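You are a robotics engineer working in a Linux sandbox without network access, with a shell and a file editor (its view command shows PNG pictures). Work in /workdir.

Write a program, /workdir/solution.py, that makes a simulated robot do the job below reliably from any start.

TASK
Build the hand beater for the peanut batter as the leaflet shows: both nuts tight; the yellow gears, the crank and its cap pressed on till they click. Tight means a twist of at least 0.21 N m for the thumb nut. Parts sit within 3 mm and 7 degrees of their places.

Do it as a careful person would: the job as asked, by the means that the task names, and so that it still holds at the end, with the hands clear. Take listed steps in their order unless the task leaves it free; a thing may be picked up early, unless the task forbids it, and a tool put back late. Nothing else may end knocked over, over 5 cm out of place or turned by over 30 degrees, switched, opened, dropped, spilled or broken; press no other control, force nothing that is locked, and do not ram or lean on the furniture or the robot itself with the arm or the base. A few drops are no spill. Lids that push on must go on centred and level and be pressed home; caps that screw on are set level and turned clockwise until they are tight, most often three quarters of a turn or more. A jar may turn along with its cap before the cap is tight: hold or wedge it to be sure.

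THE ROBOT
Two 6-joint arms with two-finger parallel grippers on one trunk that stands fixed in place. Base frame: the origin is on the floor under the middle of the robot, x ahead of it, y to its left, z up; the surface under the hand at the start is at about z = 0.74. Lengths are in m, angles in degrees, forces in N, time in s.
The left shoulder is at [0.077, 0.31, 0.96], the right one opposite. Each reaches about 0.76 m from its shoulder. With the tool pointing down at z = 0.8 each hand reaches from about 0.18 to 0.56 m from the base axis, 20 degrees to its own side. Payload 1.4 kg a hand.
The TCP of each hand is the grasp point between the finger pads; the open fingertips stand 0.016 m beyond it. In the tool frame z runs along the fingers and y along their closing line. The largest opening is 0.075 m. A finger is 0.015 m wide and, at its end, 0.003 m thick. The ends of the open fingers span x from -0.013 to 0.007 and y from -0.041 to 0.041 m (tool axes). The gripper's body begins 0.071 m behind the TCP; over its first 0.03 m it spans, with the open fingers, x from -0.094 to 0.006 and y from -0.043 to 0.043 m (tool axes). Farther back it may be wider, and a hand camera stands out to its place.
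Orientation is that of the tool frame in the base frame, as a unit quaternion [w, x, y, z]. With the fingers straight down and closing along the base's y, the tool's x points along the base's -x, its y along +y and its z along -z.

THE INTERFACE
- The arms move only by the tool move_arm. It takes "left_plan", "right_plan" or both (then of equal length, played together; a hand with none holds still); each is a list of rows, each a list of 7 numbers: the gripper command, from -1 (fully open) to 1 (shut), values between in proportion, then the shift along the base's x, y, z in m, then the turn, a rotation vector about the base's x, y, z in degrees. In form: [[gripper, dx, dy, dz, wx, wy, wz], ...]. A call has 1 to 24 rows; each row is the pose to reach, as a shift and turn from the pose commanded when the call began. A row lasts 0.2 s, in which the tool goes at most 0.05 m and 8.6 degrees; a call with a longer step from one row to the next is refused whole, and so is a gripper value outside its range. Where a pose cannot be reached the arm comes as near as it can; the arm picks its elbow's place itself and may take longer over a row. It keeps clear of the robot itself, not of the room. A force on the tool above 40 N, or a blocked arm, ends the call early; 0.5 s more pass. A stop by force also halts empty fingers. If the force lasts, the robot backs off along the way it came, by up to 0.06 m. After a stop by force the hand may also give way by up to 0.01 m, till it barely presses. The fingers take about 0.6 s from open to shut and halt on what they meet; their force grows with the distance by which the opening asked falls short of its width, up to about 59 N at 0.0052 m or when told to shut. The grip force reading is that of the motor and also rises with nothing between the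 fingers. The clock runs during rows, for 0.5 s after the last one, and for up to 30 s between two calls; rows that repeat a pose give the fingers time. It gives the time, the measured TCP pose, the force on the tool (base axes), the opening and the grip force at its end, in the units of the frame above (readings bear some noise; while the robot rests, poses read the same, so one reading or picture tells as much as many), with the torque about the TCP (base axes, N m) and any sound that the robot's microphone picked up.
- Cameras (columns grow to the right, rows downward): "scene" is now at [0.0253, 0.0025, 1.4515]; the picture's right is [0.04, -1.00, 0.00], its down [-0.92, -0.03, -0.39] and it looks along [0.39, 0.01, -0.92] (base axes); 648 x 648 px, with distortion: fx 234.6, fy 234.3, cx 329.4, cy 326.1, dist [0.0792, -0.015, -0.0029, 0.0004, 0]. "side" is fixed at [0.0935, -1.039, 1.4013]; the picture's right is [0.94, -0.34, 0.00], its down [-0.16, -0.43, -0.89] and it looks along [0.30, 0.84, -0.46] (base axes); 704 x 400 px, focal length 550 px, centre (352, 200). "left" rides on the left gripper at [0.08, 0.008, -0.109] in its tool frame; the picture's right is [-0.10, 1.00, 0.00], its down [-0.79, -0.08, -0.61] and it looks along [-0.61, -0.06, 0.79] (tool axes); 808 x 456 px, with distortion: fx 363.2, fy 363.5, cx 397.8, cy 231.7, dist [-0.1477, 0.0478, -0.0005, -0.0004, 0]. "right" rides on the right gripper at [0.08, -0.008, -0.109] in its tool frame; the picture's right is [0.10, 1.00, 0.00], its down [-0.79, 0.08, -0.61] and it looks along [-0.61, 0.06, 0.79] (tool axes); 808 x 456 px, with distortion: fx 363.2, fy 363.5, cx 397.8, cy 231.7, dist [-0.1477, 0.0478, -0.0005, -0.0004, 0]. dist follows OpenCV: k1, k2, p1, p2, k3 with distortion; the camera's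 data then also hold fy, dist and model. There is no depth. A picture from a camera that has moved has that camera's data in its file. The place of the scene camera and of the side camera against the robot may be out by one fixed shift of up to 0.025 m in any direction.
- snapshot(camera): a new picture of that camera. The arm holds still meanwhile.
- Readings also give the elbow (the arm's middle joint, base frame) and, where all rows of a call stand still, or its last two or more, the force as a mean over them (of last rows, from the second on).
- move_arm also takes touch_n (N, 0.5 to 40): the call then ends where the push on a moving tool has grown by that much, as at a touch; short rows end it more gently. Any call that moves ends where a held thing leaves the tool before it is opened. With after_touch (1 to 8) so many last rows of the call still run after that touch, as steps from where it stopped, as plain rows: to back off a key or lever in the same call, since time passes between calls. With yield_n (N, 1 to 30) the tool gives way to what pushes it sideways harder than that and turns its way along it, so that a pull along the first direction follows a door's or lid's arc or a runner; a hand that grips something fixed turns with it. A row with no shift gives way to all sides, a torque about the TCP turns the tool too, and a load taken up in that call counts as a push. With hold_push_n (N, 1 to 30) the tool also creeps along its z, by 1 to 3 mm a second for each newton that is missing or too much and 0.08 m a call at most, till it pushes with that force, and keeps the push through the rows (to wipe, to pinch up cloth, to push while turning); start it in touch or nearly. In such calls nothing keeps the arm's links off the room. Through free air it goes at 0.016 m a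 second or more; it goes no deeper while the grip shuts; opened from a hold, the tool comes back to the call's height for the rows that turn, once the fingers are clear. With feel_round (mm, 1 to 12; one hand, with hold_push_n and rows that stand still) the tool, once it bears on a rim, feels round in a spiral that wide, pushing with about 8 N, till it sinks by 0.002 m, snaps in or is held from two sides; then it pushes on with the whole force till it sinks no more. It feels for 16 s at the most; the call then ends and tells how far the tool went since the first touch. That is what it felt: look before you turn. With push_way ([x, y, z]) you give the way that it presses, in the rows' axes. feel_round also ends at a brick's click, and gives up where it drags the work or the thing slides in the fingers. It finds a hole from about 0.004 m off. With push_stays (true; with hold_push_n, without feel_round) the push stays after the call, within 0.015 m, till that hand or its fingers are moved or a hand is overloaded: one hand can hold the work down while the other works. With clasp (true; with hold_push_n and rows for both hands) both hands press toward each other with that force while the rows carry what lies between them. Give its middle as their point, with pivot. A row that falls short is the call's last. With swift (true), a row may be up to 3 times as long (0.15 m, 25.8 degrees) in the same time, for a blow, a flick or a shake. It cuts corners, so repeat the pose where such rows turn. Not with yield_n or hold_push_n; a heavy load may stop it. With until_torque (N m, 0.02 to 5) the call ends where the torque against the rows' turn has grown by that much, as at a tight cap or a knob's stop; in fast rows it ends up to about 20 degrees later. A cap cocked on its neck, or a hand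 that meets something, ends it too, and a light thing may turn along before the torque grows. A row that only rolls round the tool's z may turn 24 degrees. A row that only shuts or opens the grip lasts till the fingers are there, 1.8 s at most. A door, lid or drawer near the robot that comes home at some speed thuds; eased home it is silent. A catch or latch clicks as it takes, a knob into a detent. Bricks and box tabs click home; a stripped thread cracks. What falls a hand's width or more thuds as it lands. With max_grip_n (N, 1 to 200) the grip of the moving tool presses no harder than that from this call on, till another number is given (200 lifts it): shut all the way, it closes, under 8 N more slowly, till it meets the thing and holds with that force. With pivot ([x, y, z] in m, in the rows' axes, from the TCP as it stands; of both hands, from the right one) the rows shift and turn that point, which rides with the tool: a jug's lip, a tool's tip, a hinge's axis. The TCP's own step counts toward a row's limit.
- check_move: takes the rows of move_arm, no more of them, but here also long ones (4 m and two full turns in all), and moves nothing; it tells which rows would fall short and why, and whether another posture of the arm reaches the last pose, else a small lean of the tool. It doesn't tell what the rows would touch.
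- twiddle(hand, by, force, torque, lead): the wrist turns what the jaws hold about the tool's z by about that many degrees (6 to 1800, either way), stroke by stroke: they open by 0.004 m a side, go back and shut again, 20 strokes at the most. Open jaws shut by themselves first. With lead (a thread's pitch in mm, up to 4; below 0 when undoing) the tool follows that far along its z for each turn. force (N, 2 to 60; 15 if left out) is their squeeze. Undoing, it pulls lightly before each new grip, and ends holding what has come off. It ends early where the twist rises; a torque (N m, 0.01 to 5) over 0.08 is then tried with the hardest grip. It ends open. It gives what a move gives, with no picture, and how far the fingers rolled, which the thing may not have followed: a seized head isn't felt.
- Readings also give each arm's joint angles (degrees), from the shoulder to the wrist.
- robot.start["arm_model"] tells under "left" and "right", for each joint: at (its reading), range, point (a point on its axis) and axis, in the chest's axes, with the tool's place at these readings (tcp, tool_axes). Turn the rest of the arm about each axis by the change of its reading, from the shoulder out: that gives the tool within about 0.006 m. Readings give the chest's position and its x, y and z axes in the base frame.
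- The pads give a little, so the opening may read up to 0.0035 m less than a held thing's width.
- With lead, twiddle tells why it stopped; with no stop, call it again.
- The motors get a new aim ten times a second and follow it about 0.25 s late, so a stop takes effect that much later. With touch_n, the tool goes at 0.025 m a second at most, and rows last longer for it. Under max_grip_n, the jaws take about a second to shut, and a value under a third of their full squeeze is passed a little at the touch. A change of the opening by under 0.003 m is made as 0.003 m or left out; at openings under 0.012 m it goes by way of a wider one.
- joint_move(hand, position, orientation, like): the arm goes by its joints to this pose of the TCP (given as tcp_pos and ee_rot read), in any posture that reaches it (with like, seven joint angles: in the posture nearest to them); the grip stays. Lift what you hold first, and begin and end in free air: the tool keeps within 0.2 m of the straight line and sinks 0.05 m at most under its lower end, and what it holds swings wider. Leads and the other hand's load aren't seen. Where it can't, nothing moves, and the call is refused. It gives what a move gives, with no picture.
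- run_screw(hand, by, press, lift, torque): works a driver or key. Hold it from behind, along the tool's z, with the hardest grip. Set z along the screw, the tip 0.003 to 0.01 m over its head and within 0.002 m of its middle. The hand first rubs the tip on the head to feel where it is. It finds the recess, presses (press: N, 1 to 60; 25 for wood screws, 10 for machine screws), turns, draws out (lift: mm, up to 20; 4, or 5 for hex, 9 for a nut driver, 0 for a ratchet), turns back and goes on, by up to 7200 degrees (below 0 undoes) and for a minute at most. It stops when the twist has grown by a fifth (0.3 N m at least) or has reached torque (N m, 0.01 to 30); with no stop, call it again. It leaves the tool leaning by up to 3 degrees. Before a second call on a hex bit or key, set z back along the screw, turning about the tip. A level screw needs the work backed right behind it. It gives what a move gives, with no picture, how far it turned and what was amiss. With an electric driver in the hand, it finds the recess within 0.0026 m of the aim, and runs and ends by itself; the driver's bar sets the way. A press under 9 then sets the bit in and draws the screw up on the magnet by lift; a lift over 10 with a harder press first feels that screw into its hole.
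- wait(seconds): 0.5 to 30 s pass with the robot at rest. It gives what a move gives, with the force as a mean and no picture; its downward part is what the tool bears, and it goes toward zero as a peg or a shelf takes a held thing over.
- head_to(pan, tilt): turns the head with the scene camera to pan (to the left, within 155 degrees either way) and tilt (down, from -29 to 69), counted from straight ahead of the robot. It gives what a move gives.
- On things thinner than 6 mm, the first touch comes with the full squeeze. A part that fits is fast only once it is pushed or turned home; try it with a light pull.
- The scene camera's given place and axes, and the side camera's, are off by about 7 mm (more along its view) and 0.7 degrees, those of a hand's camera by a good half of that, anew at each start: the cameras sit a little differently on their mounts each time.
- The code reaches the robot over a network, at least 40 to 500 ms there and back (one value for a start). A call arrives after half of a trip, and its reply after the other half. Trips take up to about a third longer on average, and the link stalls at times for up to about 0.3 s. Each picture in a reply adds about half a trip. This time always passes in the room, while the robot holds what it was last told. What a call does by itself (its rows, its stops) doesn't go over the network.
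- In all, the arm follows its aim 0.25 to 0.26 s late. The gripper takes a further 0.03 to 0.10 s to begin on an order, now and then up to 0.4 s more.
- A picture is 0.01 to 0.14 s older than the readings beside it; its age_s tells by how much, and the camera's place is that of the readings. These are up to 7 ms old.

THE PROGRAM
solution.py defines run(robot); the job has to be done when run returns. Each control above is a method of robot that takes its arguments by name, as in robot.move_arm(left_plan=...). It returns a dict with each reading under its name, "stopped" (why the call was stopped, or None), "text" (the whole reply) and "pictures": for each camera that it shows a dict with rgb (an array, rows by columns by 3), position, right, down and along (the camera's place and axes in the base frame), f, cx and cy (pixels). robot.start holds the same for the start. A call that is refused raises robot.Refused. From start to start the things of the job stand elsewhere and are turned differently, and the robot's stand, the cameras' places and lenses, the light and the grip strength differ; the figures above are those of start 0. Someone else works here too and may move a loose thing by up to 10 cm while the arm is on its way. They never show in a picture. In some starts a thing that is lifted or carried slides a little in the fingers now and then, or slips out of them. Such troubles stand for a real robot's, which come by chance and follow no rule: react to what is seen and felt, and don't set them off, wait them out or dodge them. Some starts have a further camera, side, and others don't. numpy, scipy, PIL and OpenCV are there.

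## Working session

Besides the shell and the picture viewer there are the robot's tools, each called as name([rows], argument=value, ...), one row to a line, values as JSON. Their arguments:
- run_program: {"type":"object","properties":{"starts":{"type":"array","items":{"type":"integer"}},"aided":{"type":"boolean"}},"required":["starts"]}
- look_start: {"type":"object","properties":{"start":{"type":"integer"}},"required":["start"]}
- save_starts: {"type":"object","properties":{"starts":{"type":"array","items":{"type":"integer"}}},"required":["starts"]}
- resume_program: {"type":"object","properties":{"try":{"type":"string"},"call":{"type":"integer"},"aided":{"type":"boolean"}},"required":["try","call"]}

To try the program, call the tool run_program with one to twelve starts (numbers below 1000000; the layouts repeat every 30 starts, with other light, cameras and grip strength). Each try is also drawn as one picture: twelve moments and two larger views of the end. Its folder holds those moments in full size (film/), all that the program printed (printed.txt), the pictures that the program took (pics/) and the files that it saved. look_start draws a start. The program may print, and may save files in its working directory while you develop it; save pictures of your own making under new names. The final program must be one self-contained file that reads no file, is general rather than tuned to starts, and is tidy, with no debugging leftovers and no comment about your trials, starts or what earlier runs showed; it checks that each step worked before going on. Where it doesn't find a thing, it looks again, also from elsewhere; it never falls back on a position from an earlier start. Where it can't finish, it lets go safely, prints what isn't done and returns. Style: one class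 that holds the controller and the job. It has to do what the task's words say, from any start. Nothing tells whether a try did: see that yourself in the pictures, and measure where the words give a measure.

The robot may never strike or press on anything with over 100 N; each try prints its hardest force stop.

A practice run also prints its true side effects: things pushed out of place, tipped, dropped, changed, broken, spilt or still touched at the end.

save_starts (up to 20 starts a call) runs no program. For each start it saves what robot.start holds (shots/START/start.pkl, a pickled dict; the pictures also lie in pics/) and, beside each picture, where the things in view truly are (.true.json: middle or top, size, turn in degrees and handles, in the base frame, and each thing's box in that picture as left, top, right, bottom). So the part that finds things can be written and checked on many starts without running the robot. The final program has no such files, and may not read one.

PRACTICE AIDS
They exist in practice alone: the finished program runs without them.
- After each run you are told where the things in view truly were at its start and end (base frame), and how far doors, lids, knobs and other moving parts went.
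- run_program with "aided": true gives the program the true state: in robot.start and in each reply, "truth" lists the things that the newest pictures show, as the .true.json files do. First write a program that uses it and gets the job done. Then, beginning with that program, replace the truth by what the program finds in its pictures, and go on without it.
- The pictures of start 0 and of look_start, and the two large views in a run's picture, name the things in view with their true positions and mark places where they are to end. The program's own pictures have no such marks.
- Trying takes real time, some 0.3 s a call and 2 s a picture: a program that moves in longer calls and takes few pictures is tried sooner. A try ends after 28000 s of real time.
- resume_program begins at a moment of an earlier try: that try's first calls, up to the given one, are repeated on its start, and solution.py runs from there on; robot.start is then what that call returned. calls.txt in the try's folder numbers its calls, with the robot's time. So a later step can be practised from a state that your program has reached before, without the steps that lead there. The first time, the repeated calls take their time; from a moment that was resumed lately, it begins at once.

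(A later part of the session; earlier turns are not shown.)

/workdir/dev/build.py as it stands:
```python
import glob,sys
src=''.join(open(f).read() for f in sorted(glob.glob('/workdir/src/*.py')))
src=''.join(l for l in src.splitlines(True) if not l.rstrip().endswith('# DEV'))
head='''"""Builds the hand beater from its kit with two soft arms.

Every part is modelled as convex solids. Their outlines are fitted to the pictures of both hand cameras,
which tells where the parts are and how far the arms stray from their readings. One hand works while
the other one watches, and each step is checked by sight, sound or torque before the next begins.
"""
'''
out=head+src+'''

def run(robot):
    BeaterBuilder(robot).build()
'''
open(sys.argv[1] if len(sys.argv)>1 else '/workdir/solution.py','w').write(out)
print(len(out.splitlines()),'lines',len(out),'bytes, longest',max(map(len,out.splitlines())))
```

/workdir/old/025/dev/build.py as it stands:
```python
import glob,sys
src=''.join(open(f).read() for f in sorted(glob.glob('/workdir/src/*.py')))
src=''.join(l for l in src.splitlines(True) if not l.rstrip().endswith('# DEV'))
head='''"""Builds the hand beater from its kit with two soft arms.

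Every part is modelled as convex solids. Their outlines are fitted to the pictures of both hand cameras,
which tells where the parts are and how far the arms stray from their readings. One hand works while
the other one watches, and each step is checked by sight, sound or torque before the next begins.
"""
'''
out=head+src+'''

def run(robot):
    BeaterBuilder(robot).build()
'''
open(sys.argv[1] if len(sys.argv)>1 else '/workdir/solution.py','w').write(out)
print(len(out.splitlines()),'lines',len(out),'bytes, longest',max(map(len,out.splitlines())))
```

```bash
cd /workdir; python dev/build.py; mkdir -p old/042; cp solution.py old/042/; cp -r src old/042/; sed -n 1,420p solution.py
```

```text
1536 lines 81613 bytes, longest 119
"""Builds the hand beater from its kit with two soft arms.

Every part is modelled as convex solids. Their outlines are fitted to the pictures of both hand cameras,
which tells where the parts are and how far the arms stray from their readings. One hand works while
the other one watches, and each step is checked by sight, sound or torque before the next begins.
"""
from functools import cache, partial
from itertools import cycle, product
from types import SimpleNamespace as Rec

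import cv2
import numpy as np
from scipy.linalg import block_diag
from scipy.spatial import ConvexHull
from scipy.spatial.distance import cdist
from scipy.spatial.transform import Rotation

MM, DEG = 1e-3, np.pi / 180
UP = np.array([0.0, 0.0, 1.0])
RED, YELLOW, BLUE, BLACK, GRIPPER, WOOD, WHITE, TEAL, METAL, VAGUE, ANY = range(11)
norm = np.linalg.norm
inv = np.linalg.inv


# ---------------------------------------------------------------- poses (4 x 4 matrices)

def rot(vector):
    return cv2.Rodrigues(np.array(vector, float))[0]


def rotvec(matrix):
    return Rotation.from_matrix(matrix[:3, :3]).as_rotvec()


def pose(place=(0, 0, 0), turn=None):
    matrix = np.eye(4)
    matrix[:3, 3] = place
    if turn is not None:
        matrix[:3, :3] = turn
    return matrix


def level(place, yaw=0.0):
    return pose(place, rot(UP * yaw))


def yaw_of(matrix):
    return np.arctan2(matrix[1, 0] - matrix[0, 1], matrix[0, 0] + matrix[1, 1])


def tilt_of(matrix):
    return np.arccos(np.clip(matrix[2, 2], -1, 1))


def toppled(matrix):
    return tilt_of(matrix) > 55 * DEG


def upright(matrix):
    return level(matrix[:3, 3], yaw_of(matrix))


def wrap(angle, period=2 * np.pi):
    return (angle + period / 2) % period - period / 2


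def snapped(angle, phase, period):
    """The angle nearest to this one among phase plus any number of periods."""
    return angle + wrap(phase - angle, period) if period else angle


def apply(matrix, points):
    return np.asarray(points) @ matrix[:3, :3].T + matrix[:3, 3]


def shifted(matrix, shift):
    return pose(matrix[:3, 3] + shift, matrix[:3, :3])


def nudged(matrix, step):
    """The pose shifted by step[:3] and turned about its own origin by step[3:]."""
    return pose(matrix[:3, 3] + step[:3], rot(step[3:]) @ matrix[:3, :3])


def gap(goal, matrix):
    """The step that nudges a pose to the goal."""
    return np.r_[goal[:3, 3] - matrix[:3, 3], rotvec(goal[:3, :3] @ matrix[:3, :3].T)]


def between(poses, shift, turn):
    """The way from the first pose through the others, in steps no longer than these."""
    path = []
    for last, goal in zip(poses, poses[1:]):
        step = gap(goal, last)
        count = int(max(norm(step[:3]) / shift, norm(step[3:]) / turn)) + 1
        path += [nudged(last, step * (k + 1) / count) for k in range(count)]
    return path


def tool_pose(place, heading, lean, roll=0.0):
    """Fingers down, then leant so that they point forward along the heading."""
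    return pose(place, rot(UP * heading) @ rot([roll, 0, 0]) @ rot([0, np.pi - lean, 0]))


def heading_of(tool):
    return np.arctan2(-tool[0, 1], tool[1, 1])


def lever(arm):
    """Carries a twist over to a point that lies this far from where it was given."""
    carry = np.eye(6)
    carry[:3, 3:] = np.cross(np.eye(3), arm).T
    return carry


def spread(millimetres, degrees):
    return np.r_[np.broadcast_to(millimetres, 3) * MM, np.broadcast_to(degrees, 3) * DEG]


# ---------------------------------------------------------------- convex solids (drawn in mm)

def lathe(profile, x=0.0, y=0.0, sides=32):
    angle = np.arange(sides) * 2 * np.pi / sides
    return np.vstack([np.c_[x + r * np.cos(angle), y + r * np.sin(angle), np.full(sides, z)]
                      for r, z in profile])


def rod(radius, low, high, x=0.0, y=0.0, sides=32):
    return lathe([(radius, low), (radius, high)], x, y, sides)


def prism(corners, low, high):
    return np.array([(x, y, z) for z in (low, high) for x, y in corners], float)


def box(x0, x1, y0, y1, low, high):
    return prism([(x0, y0), (x1, y0), (x1, y1), (x0, y1)], low, high)


def slab(half_x, half_y, high, radius):
    """A box on the origin with all its edges rounded."""
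    ball = lathe([(radius * np.cos(a), radius * np.sin(a)) for a in np.radians([0, 30, 60, 89])], sides=12)
    corner = ball[np.all(ball[:, :2] > -1e-6, 1)] + np.array([half_x, half_y, high / 2]) - radius
    return np.vstack([corner * sign for sign in box(-1, 1, -1, 1, -1, 1)]) + UP * high / 2


def around(points, count):
    return [points @ rot(UP * 2 * np.pi * k / count).T for k in range(count)]


def teeth(count, flank, low, high):
    return around(prism([(r, side * w) for r, w in flank for side in (-1, 1)], low, high), count)


def solid(paint, points, *holes):
    """The hull of the points less the holes, with its planes and points strewn along its edges."""
    points = np.asarray(points, float) * MM
    hull = ConvexHull(points)
    face = np.repeat(np.arange(len(hull.simplices)), 3)
    other = hull.neighbors.ravel()
    ends = np.stack([np.roll(hull.simplices, k, axis=1).ravel() for k in (1, 2)], 1)
    bend = np.sum(hull.equations[face, :3] * hull.equations[other, :3], 1)
    real = np.flatnonzero((face < other) & (bend < 0.99999))
    centre = (points.min(0) + points.max(0)) / 2
    radius = norm(points - centre, axis=1).max()
    span = points[ends[:, 1]] - points[ends[:, 0]]
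    counts = np.ceil(norm(span[real], axis=1) / np.clip(radius / 30, MM, 4 * MM)).astype(int)
    edge, count = np.repeat(real, counts), np.repeat(counts, counts)
    share = (np.arange(len(edge)) - np.repeat(np.cumsum(counts) - counts, counts) + 0.5) / count
    distinct = np.unique(np.round(hull.equations, 5) + 0.0, axis=0, return_index=True)[1]
    return Rec(paint=paint, corners=points, centre=centre, radius=radius, planes=hull.equations[distinct],
               spots=points[ends[edge, 0]] + share[:, None] * span[edge], runs=span[edge] / count[:, None],
               sides=np.stack([hull.equations[face[edge]], hull.equations[other[edge]]]),
               crease=bend[edge] < 0.55, lot=np.arange(len(edge)) * 0.618034 % 1,
               holes=[solid(paint, hole) for hole in holes])


def passage(piece, eye, rays):
    """Where rays enter and leave a hull, and through which of its planes."""
    rate = rays @ piece.planes[:, :3].T
    rate[rate == 0] = 1e-12
    reach = -(piece.planes[:, :3] @ eye + piece.planes[:, 3]) / rate
    into, out = np.where(rate < 0, reach, -np.inf), np.where(rate > 0, reach, np.inf)
    first, last, rows = into.argmax(1), out.argmin(1), np.arange(len(rays))
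    return into[rows, first], out[rows, last], first, last


def cast(placed, eye, rays):
    """What unit rays from the eye meet first among (solids, pose) pairs."""
    hit = Rec(depth=np.full(len(rays), 9.0), owner=np.full(len(rays), -1),
              paint=np.full(len(rays), ANY), normal=np.zeros((len(rays), 3)))
    for number, (pieces, matrix) in enumerate(placed):
        origin, ways = apply(inv(matrix), eye), rays @ matrix[:3, :3]
        for piece in pieces:
            toward = piece.centre - origin
            clear = toward @ toward - piece.radius ** 2
            near = np.flatnonzero(ways @ toward > (np.sqrt(clear) if clear > 0 else -9))
            if not len(near):
                continue
            enter, leave, plane, _ = passage(piece, origin, ways[near])
            met = (enter < leave) & (enter > 0) & (enter < hit.depth[near])
            near, enter, leave, normal = near[met], enter[met], leave[met], piece.planes[plane[met], :3]
            for hole in piece.holes if len(near) else ():
                begin, end, _, plane = passage(hole, origin, ways[near])
                inside = (begin < enter + 1e-6) & (end > enter)
                enter[inside], normal[inside] = end[inside], -hole.planes[plane[inside], :3]
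            met = (enter < leave - 1e-6) & (enter < hit.depth[near])
            near = near[met]
            hit.depth[near], hit.owner[near], hit.paint[near] = enter[met], number, piece.paint
            hit.normal[near] = normal[met] @ matrix[:3, :3].T
    return hit


def clearance(ones, others, most=0.03):
    """About the least distance between two lists of (solids, pose) pairs."""
    ones, others = ([(piece, matrix) for pieces, matrix in placed for piece in pieces]
                    for placed in (ones, others))
    a, b = (np.array([[*apply(matrix, piece.centre), piece.radius] for piece, matrix in placed])
            for placed in (ones, others))
    apart = norm(a[:, None, :3] - b[:, :3], axis=2) - a[:, None, 3] - b[:, 3]
    for i, j in sorted(np.argwhere(apart < most).tolist(), key=lambda pair: apart[tuple(pair)]):
        for (piece, matrix), (other, there) in ((ones[i], others[j]), (others[j], ones[i])):
            if apart[i, j] < most:
                points = apply(inv(there) @ matrix, piece.spots)
                points = points[norm(points - other.centre, axis=1) < other.radius + most]
                most = (points @ other.planes[:, :3].T + other.planes[:, 3]).max(1).min(initial=most)
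    return most


# ---------------------------------------------------------------- pictures

def project(view, camera, points):
    local = (points - camera[:3, 3]) @ camera[:3, :3]
    x, y = (local[..., k] / np.maximum(local[..., 2], 1e-3) for k in (0, 1))
    k1, k2, p1, p2, k3 = view.dist
    r2 = np.minimum(x * x + y * y, 3.0)
    gain = 1 + r2 * (k1 + r2 * (k2 + r2 * k3))
    bent = np.stack([x * gain + 2 * p1 * x * y + p2 * (r2 + 2 * x * x),
                     y * gain + 2 * p2 * x * y + p1 * (r2 + 2 * y * y)], -1)
    return np.where(local[..., 2:] > 0.02, bent * view.lens.diagonal()[:2] + view.lens[:2, 2], -1e3)


def rays_through(view, camera, pixels):
    flat = cv2.undistortPointsIter(np.array(pixels, float).reshape(-1, 1, 2), view.lens, view.dist,
                                   None, None, (cv2.TERM_CRITERIA_COUNT, 20, 0))[:, 0]
    rays = np.c_[flat, np.ones(len(flat))] @ camera[:3, :3].T
    return rays / norm(rays, axis=1, keepdims=True)


def inside(view, pixels, margin):
    return np.all((pixels > margin) & (pixels < view.size - 1 - margin), -1)


def sample(image, pixels):
    return cv2.remap(image, pixels.astype(np.float32), None, cv2.INTER_LINEAR,
                     borderMode=cv2.BORDER_REPLICATE)


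def ramp(value, zero, one):
    return np.clip((value - zero) / (one - zero), 0, 1)


def likeness(rgb):
    """For each paint, from 0 to 1, how well each colour suits it."""
    r, g, b = (rgb[..., k].astype(np.float32) + 6 for k in range(3))
    top = np.maximum(np.maximum(r, g), b)
    vivid = 1 - np.minimum(np.minimum(r, g), b) / top
    warm = ramp(g / r, 0.56, 0.66) * ramp(g / r, 1.02, 0.94)
    suits = {RED: ramp(g / r, 0.68, 0.54) * ramp(b / g, 0.5, 0.68),
             YELLOW: warm * ramp(b / g, 0.58, 0.44),
             BLUE: ramp(r / b, 0.72, 0.55) * ramp(g / b, 0.92, 0.8),
             BLACK: ramp(top, 135, 100) * ramp(vivid, 0.5, 0.3),
             WHITE: ramp(top, 90, 130) * ramp(vivid, 0.36, 0.24),
             WOOD: warm * ramp(b / g, 0.36, 0.5) * ramp(b / g, 0.95, 0.85) * ramp(top, 45, 75),
             TEAL: ramp(g / r, 1.02, 1.1) * ramp(g / b, 0.8, 0.9)}
    suits[GRIPPER] = suits[BLACK]
    return np.stack([suits.get(paint, np.ones_like(r)) for paint in range(ANY + 1)])


def make_view(picture):
    rgb = np.asarray(picture["rgb"])
    lens = np.array([[picture["f"], 0, picture["cx"]],
                     [0, picture.get("fy", picture["f"]), picture["cy"]], [0, 0, 1]])
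    lens[:2, 2] -= 0.5
    u, _, vt = np.linalg.svd(np.array([picture["right"], picture["down"], picture["along"]]).T)
    smooth = cv2.GaussianBlur(rgb.astype(np.float32), (0, 0), 0.6)
    return Rec(rgb=rgb, smooth=smooth, lens=lens, dist=np.array(picture.get("dist", np.zeros(5)), float),
               told=pose(picture["position"], u @ vt), size=np.array(rgb.shape[1::-1]))


def outline(view, camera, placed, wanted, beside=1.5):
    """Points on those edges of the wanted things that should show in the view."""
    eye, found = camera[:3, 3], []
    for number in wanted:
        pieces, matrix = placed[number]
        origin = np.r_[apply(inv(matrix), eye), 1]
        for piece in pieces:
            if piece.paint == VAGUE:
                continue
            for part in [piece] + piece.holes:
                a, b = part.sides @ origin > 0
                shows = (a != b) | (a & part.crease) if part is piece else part.crease
                found.append(np.c_[apply(matrix, part.spots[shows]), part.runs[shows] @ matrix[:3, :3].T,
                                   part.lot[shows], np.full(shows.sum(), number)])
    found = np.vstack(found)
    pixel = project(view, camera, found[:, :3])
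    along = project(view, camera, found[:, :3] + found[:, 3:6]) - pixel
    length = norm(along, axis=1)
    keep = inside(view, pixel, 4) & (found[:, 6] * 3 < length)
    point, owner, pixel, along = found[keep, :3], found[keep, 7].astype(int), pixel[keep], along[keep]
    across = along[:, ::-1] * [1, -1] / length[keep, None]
    slope = np.stack([np.sum((project(view, camera, point + 1e-5 * axis) - pixel) * across, 1) / 1e-5
                      for axis in np.eye(3)], 1)
    aside = beside * slope / np.sum(slope ** 2, 1, keepdims=True)
    rays = np.vstack([point - aside, point + aside, point]) - eye
    distance = norm(rays, axis=1)
    hit = cast(placed, eye, rays / distance[:, None])
    before, paint = (distance - hit.depth).reshape(3, -1), hit.paint.reshape(3, -1)[:2]
    normal, foreign = hit.normal.reshape(3, -1, 3), hit.owner.reshape(3, -1) != owner
    marked = (paint[0] != paint[1]) | (np.sum(normal[0] * normal[1], 1) < 0.7) & (paint[0] != WOOD)
    marked &= ~np.all((paint == GRIPPER) | (paint == VAGUE), 0)
    shows = marked & (before[2] < 0.4 * MM) & ~np.any(foreign & (before > 6 * MM), 0)
    return Rec(point=point[shows], owner=owner[shows], pixel=pixel[shows], across=across[shows],
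               slope=slope[shows], aside=aside[shows], paint=paint[:, shows])


def find_edges(view, line, reach, count=4):
    """Adds to an outline the best picture edges across each point: their offsets and merits."""
    steps = np.arange(-reach - 3.0, reach + 4.0)
    along = line.across[:, None, ::-1] * [1, -1]
    pixels = line.pixel[:, None] + steps[:, None] * line.across[:, None]
    one, middle, two = (sample(view.smooth, pixels + side * along) for side in (-1, 0, 1))
    colour = (one + middle + two) / 3
    tones = np.array([[0.33, 0.34, 0.33], [0.6, -0.6, 0], [0.3, 0.3, -0.6]], np.float32).T
    change = norm((colour[:, 3:-1] - colour[:, 1:-3]) @ tones, axis=2)
    askew = norm((two - one)[:, 3:-3] @ tones, axis=2)
    lower, peak, upper = change[:, :-2], change[:, 1:-1], change[:, 2:]
    suits, rows = likeness(colour), np.arange(len(colour))
    merit = peak ** 2 / (peak ** 2 + 3 * askew ** 2 + 30) * peak / (peak + 15) * (peak > lower) * (peak >= upper)
    for paint, own, far in ((line.paint[0], np.s_[:, 1:-5], np.s_[:, 5:-1]),
                            (line.paint[1], np.s_[:, 5:-1], np.s_[:, 1:-5])):
        suit = suits[paint, rows]
        ends = ((line.paint[0] != line.paint[1]) & (paint <= WOOD))[:, None]
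        merit = merit * (0.25 + 0.75 * suit[own]) * (1 - 0.6 * ends * suit[far])
    best = rows[:, None], np.argsort(-merit, 1)[:, :count]
    fine = (upper - lower)[best] / np.maximum(2 * (2 * peak - lower - upper)[best], 1e-6)
    line.offset, line.merit = steps[3:-3][best[1]] + np.clip(fine, -0.5, 0.5), merit[best]
    return line


def match(line, moved, blur):
    """The offset that each outline point asks for, once moved so far, and the trust in it."""
    odds = line.merit * np.exp(-0.5 * ((line.offset - moved[:, None]) / np.reshape(blur, (-1, 1))) ** 2)
    total = odds.sum(1) * ((line.paint[0] != line.paint[1]) | (blur < 1.1))
    sharp = odds ** 2 + 1e-30
    return np.sum(sharp * line.offset, 1) / sharp.sum(1), total / (total + 0.15)


def covered(view, camera, placed):
    """The mask of the pixels that show these solids."""
    pixels = np.mgrid[1:view.size[0]:3, 1:view.size[1]:3].T
    owner = cast(placed, camera[:3, 3], rays_through(view, camera, pixels)).owner.reshape(pixels.shape[:2])
    return cv2.resize(np.uint8(owner >= 0), view.size) > 0


def stencil(placed, there, margin):
    """Pairs of points to either side of a shape's edges as seen from the origin, and their paints."""
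    zoom = 5 * norm(there[:3, 3]) / margin
    view = Rec(size=np.array([2000, 2000]), dist=np.zeros(5), lens=np.array([[zoom, 0, 1000], [0, zoom, 1000]]))
    gaze = pose(turn=rot([0, np.arctan2(there[0, 3], there[2, 3]), 0]))
    line = outline(view, gaze, [(pieces, there @ matrix) for pieces, matrix in placed], range(len(placed)), 5)
    chosen = np.flatnonzero((line.paint[0] != line.paint[1]) & (line.paint.min(0) < VAGUE))
    chosen = chosen[(np.arange(64) * 0.618034 % 1 * len(chosen)).astype(int)]
    return np.stack([line.point - line.aside, line.point + line.aside])[:, chosen], line.paint[:, chosen]


def search(view, camera, placed, height, period, known):
    """Level poses on the table where a shape suits the picture beside the known things, with scores."""
    eye, found = camera[:3, 3], []
    size = max(norm(apply(matrix, piece.corners)[:, :2], axis=1).max()
               for pieces, matrix in placed for piece in pieces)
    step = max(size / 25, 2.5 * MM, 2 * (eye[2] - height) / view.lens[0, 0])
    suits, light = likeness(view.smooth), view.smooth.max(2) + 1
    suits[BLACK] *= ramp(light / cv2.blur(light, (71, 71)), 0.85, 0.65)
    ground = suits[[WOOD, TEAL]].max(0)
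    suits[METAL] = (1 - suits[:BLACK].max(0)) * (1 - 0.6 * ground)
    suits[:VAGUE] *= ~covered(view, camera, known)
    suits[VAGUE:] = 0.6 + 0.4 * ground
    for ring in np.arange(0.05, 0.7, 0.1):
        farther, bearings = np.mgrid[-0.05:0.05:step, 0:2 * np.pi:step / (ring + 0.05)].reshape(2, -1)

        def spot(points, chosen):
            flat = (points[..., 0] + farther[chosen] + 1j * points[..., 1]) * np.exp(1j * bearings[chosen])
            return np.stack(np.broadcast_arrays(flat.real, flat.imag, points[..., 2]), -1) + eye

        foot = np.array([ring, 0, height - eye[2]])
        feet = spot(foot, np.s_[:])
        usable = np.flatnonzero(np.all((feet[:, :2] > WORK_AREA[0]) & (feet[:, :2] < WORK_AREA[1]), 1)
                                & inside(view, project(view, camera, feet), 4))
        for turn in np.linspace(0, period, int(period * size / step / 2) + 1, endpoint=False)[:len(usable)]:
            points, paints = stencil(placed, level(foot, turn), step)
            left, total = usable, np.zeros(len(usable))
            for first, last, least in ((0, 6, 0.12), (6, 20, 0.2), (20, 64, 0.25)):
                pixels = project(view, camera, spot(points[:, None, first:last], left[:, None]))
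                column, row = np.moveaxis(np.clip(pixels + 0.5, 0, view.size - 1).astype(int), -1, 0)
                paint = paints[:, None, first:last]
                fitting = suits[paint, row, column] * (1 - (paint <= BLACK) * suits[paint, row[::-1], column[::-1]])
                contrast = norm(np.subtract(*view.smooth[row, column]), axis=-1)
                total = total + np.sum(fitting.prod(0) * ramp(contrast, 10, 45), 1)
                left, total = left[total > least * last], total[total > least * last]
            found += [(total[k] / 64, feet[left[k]], turn + bearings[left[k]]) for k in np.argsort(-total)[:50]]
    best = []
    for score, foot, yaw in sorted(found, key=lambda entry: -entry[0]):
        if len(best) < 4 and all(norm(foot - other[:3, 3]) > max(size / 2, 15 * MM) for _, other in best):
            best.append((score, level(foot, snapped(-np.pi / 2, yaw, period))))
    return best


# ---------------------------------------------------------------- the shapes of the kit
```

```bash
cd /workdir; cat src/e_arm.py; grep -n "print\|open(\|truth\|DEV\|report\|checkpoint" solution.py; python -m pyflakes solution.py 2>&1 | head; python - <<'E'
import ast,re
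s=open('/workdir/solution.py').read(); t=ast.parse(s)
for n in ast.walk(t):
    if isinstance(n,ast.FunctionDef) and len(re.findall(r'\b'+n.name+r'\b',s))<2: print('unused',n.name)
    if isinstance(n,(ast.Import,ast.ImportFrom)):
        for a in n.names:
            if len(re.findall(r'\b'+(a.asname or a.name)+r'\b',s))<2: print('unused import',a.name)
for n in t.body:
    if isinstance(n,ast.Assign):
        for x in ast.walk(n.targets[0]):
            if isinstance(x,ast.Name) and len(re.findall(r'\b'+x.id+r'\b',s))<2: print('unused const',x.id)
print([n.name for n in t.body if isinstance(n,ast.ClassDef)])
E
```

```text
# ---------------------------------------------------------------- an arm's kinematics

JOINTS = [0, 1, 3, 4, 5, 6]
STIFFNESS = np.array([77.0, 77, 72, 10, 9, 9])
STRETCHED = 22 * DEG
DOWN = -np.eye(6)[2]
MOUNTS = {"left": pose([0.0801, 0.0079, -0.109], rot(np.radians([-28.41, -31.39, 91.77]))),
          "right": pose([0.0801, -0.0079, -0.1085], rot(np.radians([-30.55, -27.74, 81.1])))}


def arm_model(start, name):
    model, chest = start["arm_model"][name], np.array(start["chest position"])
    axes = np.array(model["axis"])[JOINTS]
    u, _, vt = np.linalg.svd(np.array(model["tool_axes"]).T)
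    return Rec(at=np.radians(model["at"])[JOINTS], limits=np.radians(model["range"])[JOINTS].T,
               points=np.array(model["point"])[JOINTS] + chest, axes=axes / norm(axes, axis=1)[:, None],
               tool=pose(model["tcp"] + chest, u @ vt))


def bearing(hand, place):
    """The heading from a hand's shoulder to a place."""
    return np.arctan2(*(place[:2, 3] - hand.arm.points[0, :2])[::-1])


def forward(arm, joints):
    """The tool's pose, its Jacobian and a point on each joint's axis."""
    link, axes, points = np.eye(4), [], []
    for axis, point, angle in zip(arm.axes, arm.points, joints - arm.at):
        axes.append(link[:3, :3] @ axis)
        points.append(apply(link, point))
        turn = rot(axis * angle)
        link = link @ pose(point - turn @ point, turn)
    tool, axes, points = link @ arm.tool, np.array(axes), np.array(points)
    return tool, np.c_[np.cross(axes, tool[:3, 3] - points), axes].T, points


def inverse(arm, goal):
    """The joint angles for a pose, and how far they stay from their limits (-1 if out of reach)."""
    joints = np.radians([0, 30, 80, 40, 90, 0])
    weight = np.array([1, 1, 1, 0.2, 0.2, 0.2])
    for _ in range(30):
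        tool, jacobian, _ = forward(arm, joints)
        miss, jacobian = gap(goal, tool) * weight, jacobian * weight[:, None]
        if norm(miss) < 1e-4:
            return joints, min(*joints - arm.limits[0], *arm.limits[1] - joints, (joints[2] - STRETCHED) / 3)
        step = np.linalg.solve(jacobian.T @ jacobian + 1e-5 * np.eye(6), jacobian.T @ miss)
        before, joints = joints, np.clip(joints + step * min(1, 0.5 / np.abs(step).max()), *arm.limits)
        if norm(joints - before) < 1e-5:
            break
    return joints, -1.0


ARM_DOUBT = np.r_[np.array([0.7, 0.7, 0.8, 3.5, 1.8, 1.8]) * DEG, np.array([0.05, 0.07, 0.25, 0.4]) * DEG,
                  [1 * MM] * 3, [0.4 * DEG] * 3, 14 * MM, 4 * MM, 4 * MM, [0.6 * DEG] * 3]
ARM_ERRORS = np.r_[np.zeros(6), np.array([0.08, 0.13, 0.6, 1.2]) * DEG, np.zeros(12)]
BACKLASH = 0.12 * DEG
PLAY = np.r_[0.07 * DEG, [0.5 * MM] * 3, [0.13 * DEG] * 3]


def error_basis(arm, joints):
    """How the true tool strays from the read one with each joint's offset and sag, with the seats
    of the tool and the shoulder, and with the play in the first joint and in all the rest."""
    tool, jacobian, points = forward(arm, joints)
    weights = [((points[1] + points[2]) / 2, 11.8), ((points[2] + points[3]) / 2, 9.8), (points[4], 4.4),
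               (points[5], 3.9), (apply(tool, [-0.044, 0, -0.09]), 6.9)]
    load = [sum(jacobian[3:, k] @ np.cross(centre - points[k], -UP * weight)
                for centre, weight in weights[k - 1:]) for k in range(1, 5)]
    return np.c_[jacobian, jacobian[:, 1:5] * load, block_diag(tool[:3, :3], tool[:3, :3]),
                 lever(tool[:3, 3] - points[0]), jacobian[:, 0], np.eye(6)]


def skeleton(arm, tool):
    """Points along an arm, from the shoulder to the fingers and on to the camera."""
    knots = np.vstack([forward(arm, inverse(arm, tool)[0])[2][1:],
                       apply(tool, [[-0.044, 0, -0.08], [-0.01, 0, -0.02], [0.06, 0, -0.12]])])
    return np.vstack(np.linspace(knots[:-1], knots[1:], 8))
1516:            print("Setback:", trouble)
1532:        print("Not done: " + ", ".join(left) if left else "The beater is built.")
python3.13: No module named pyflakes
unused run
unused __init__
['BeaterBuilder']
```

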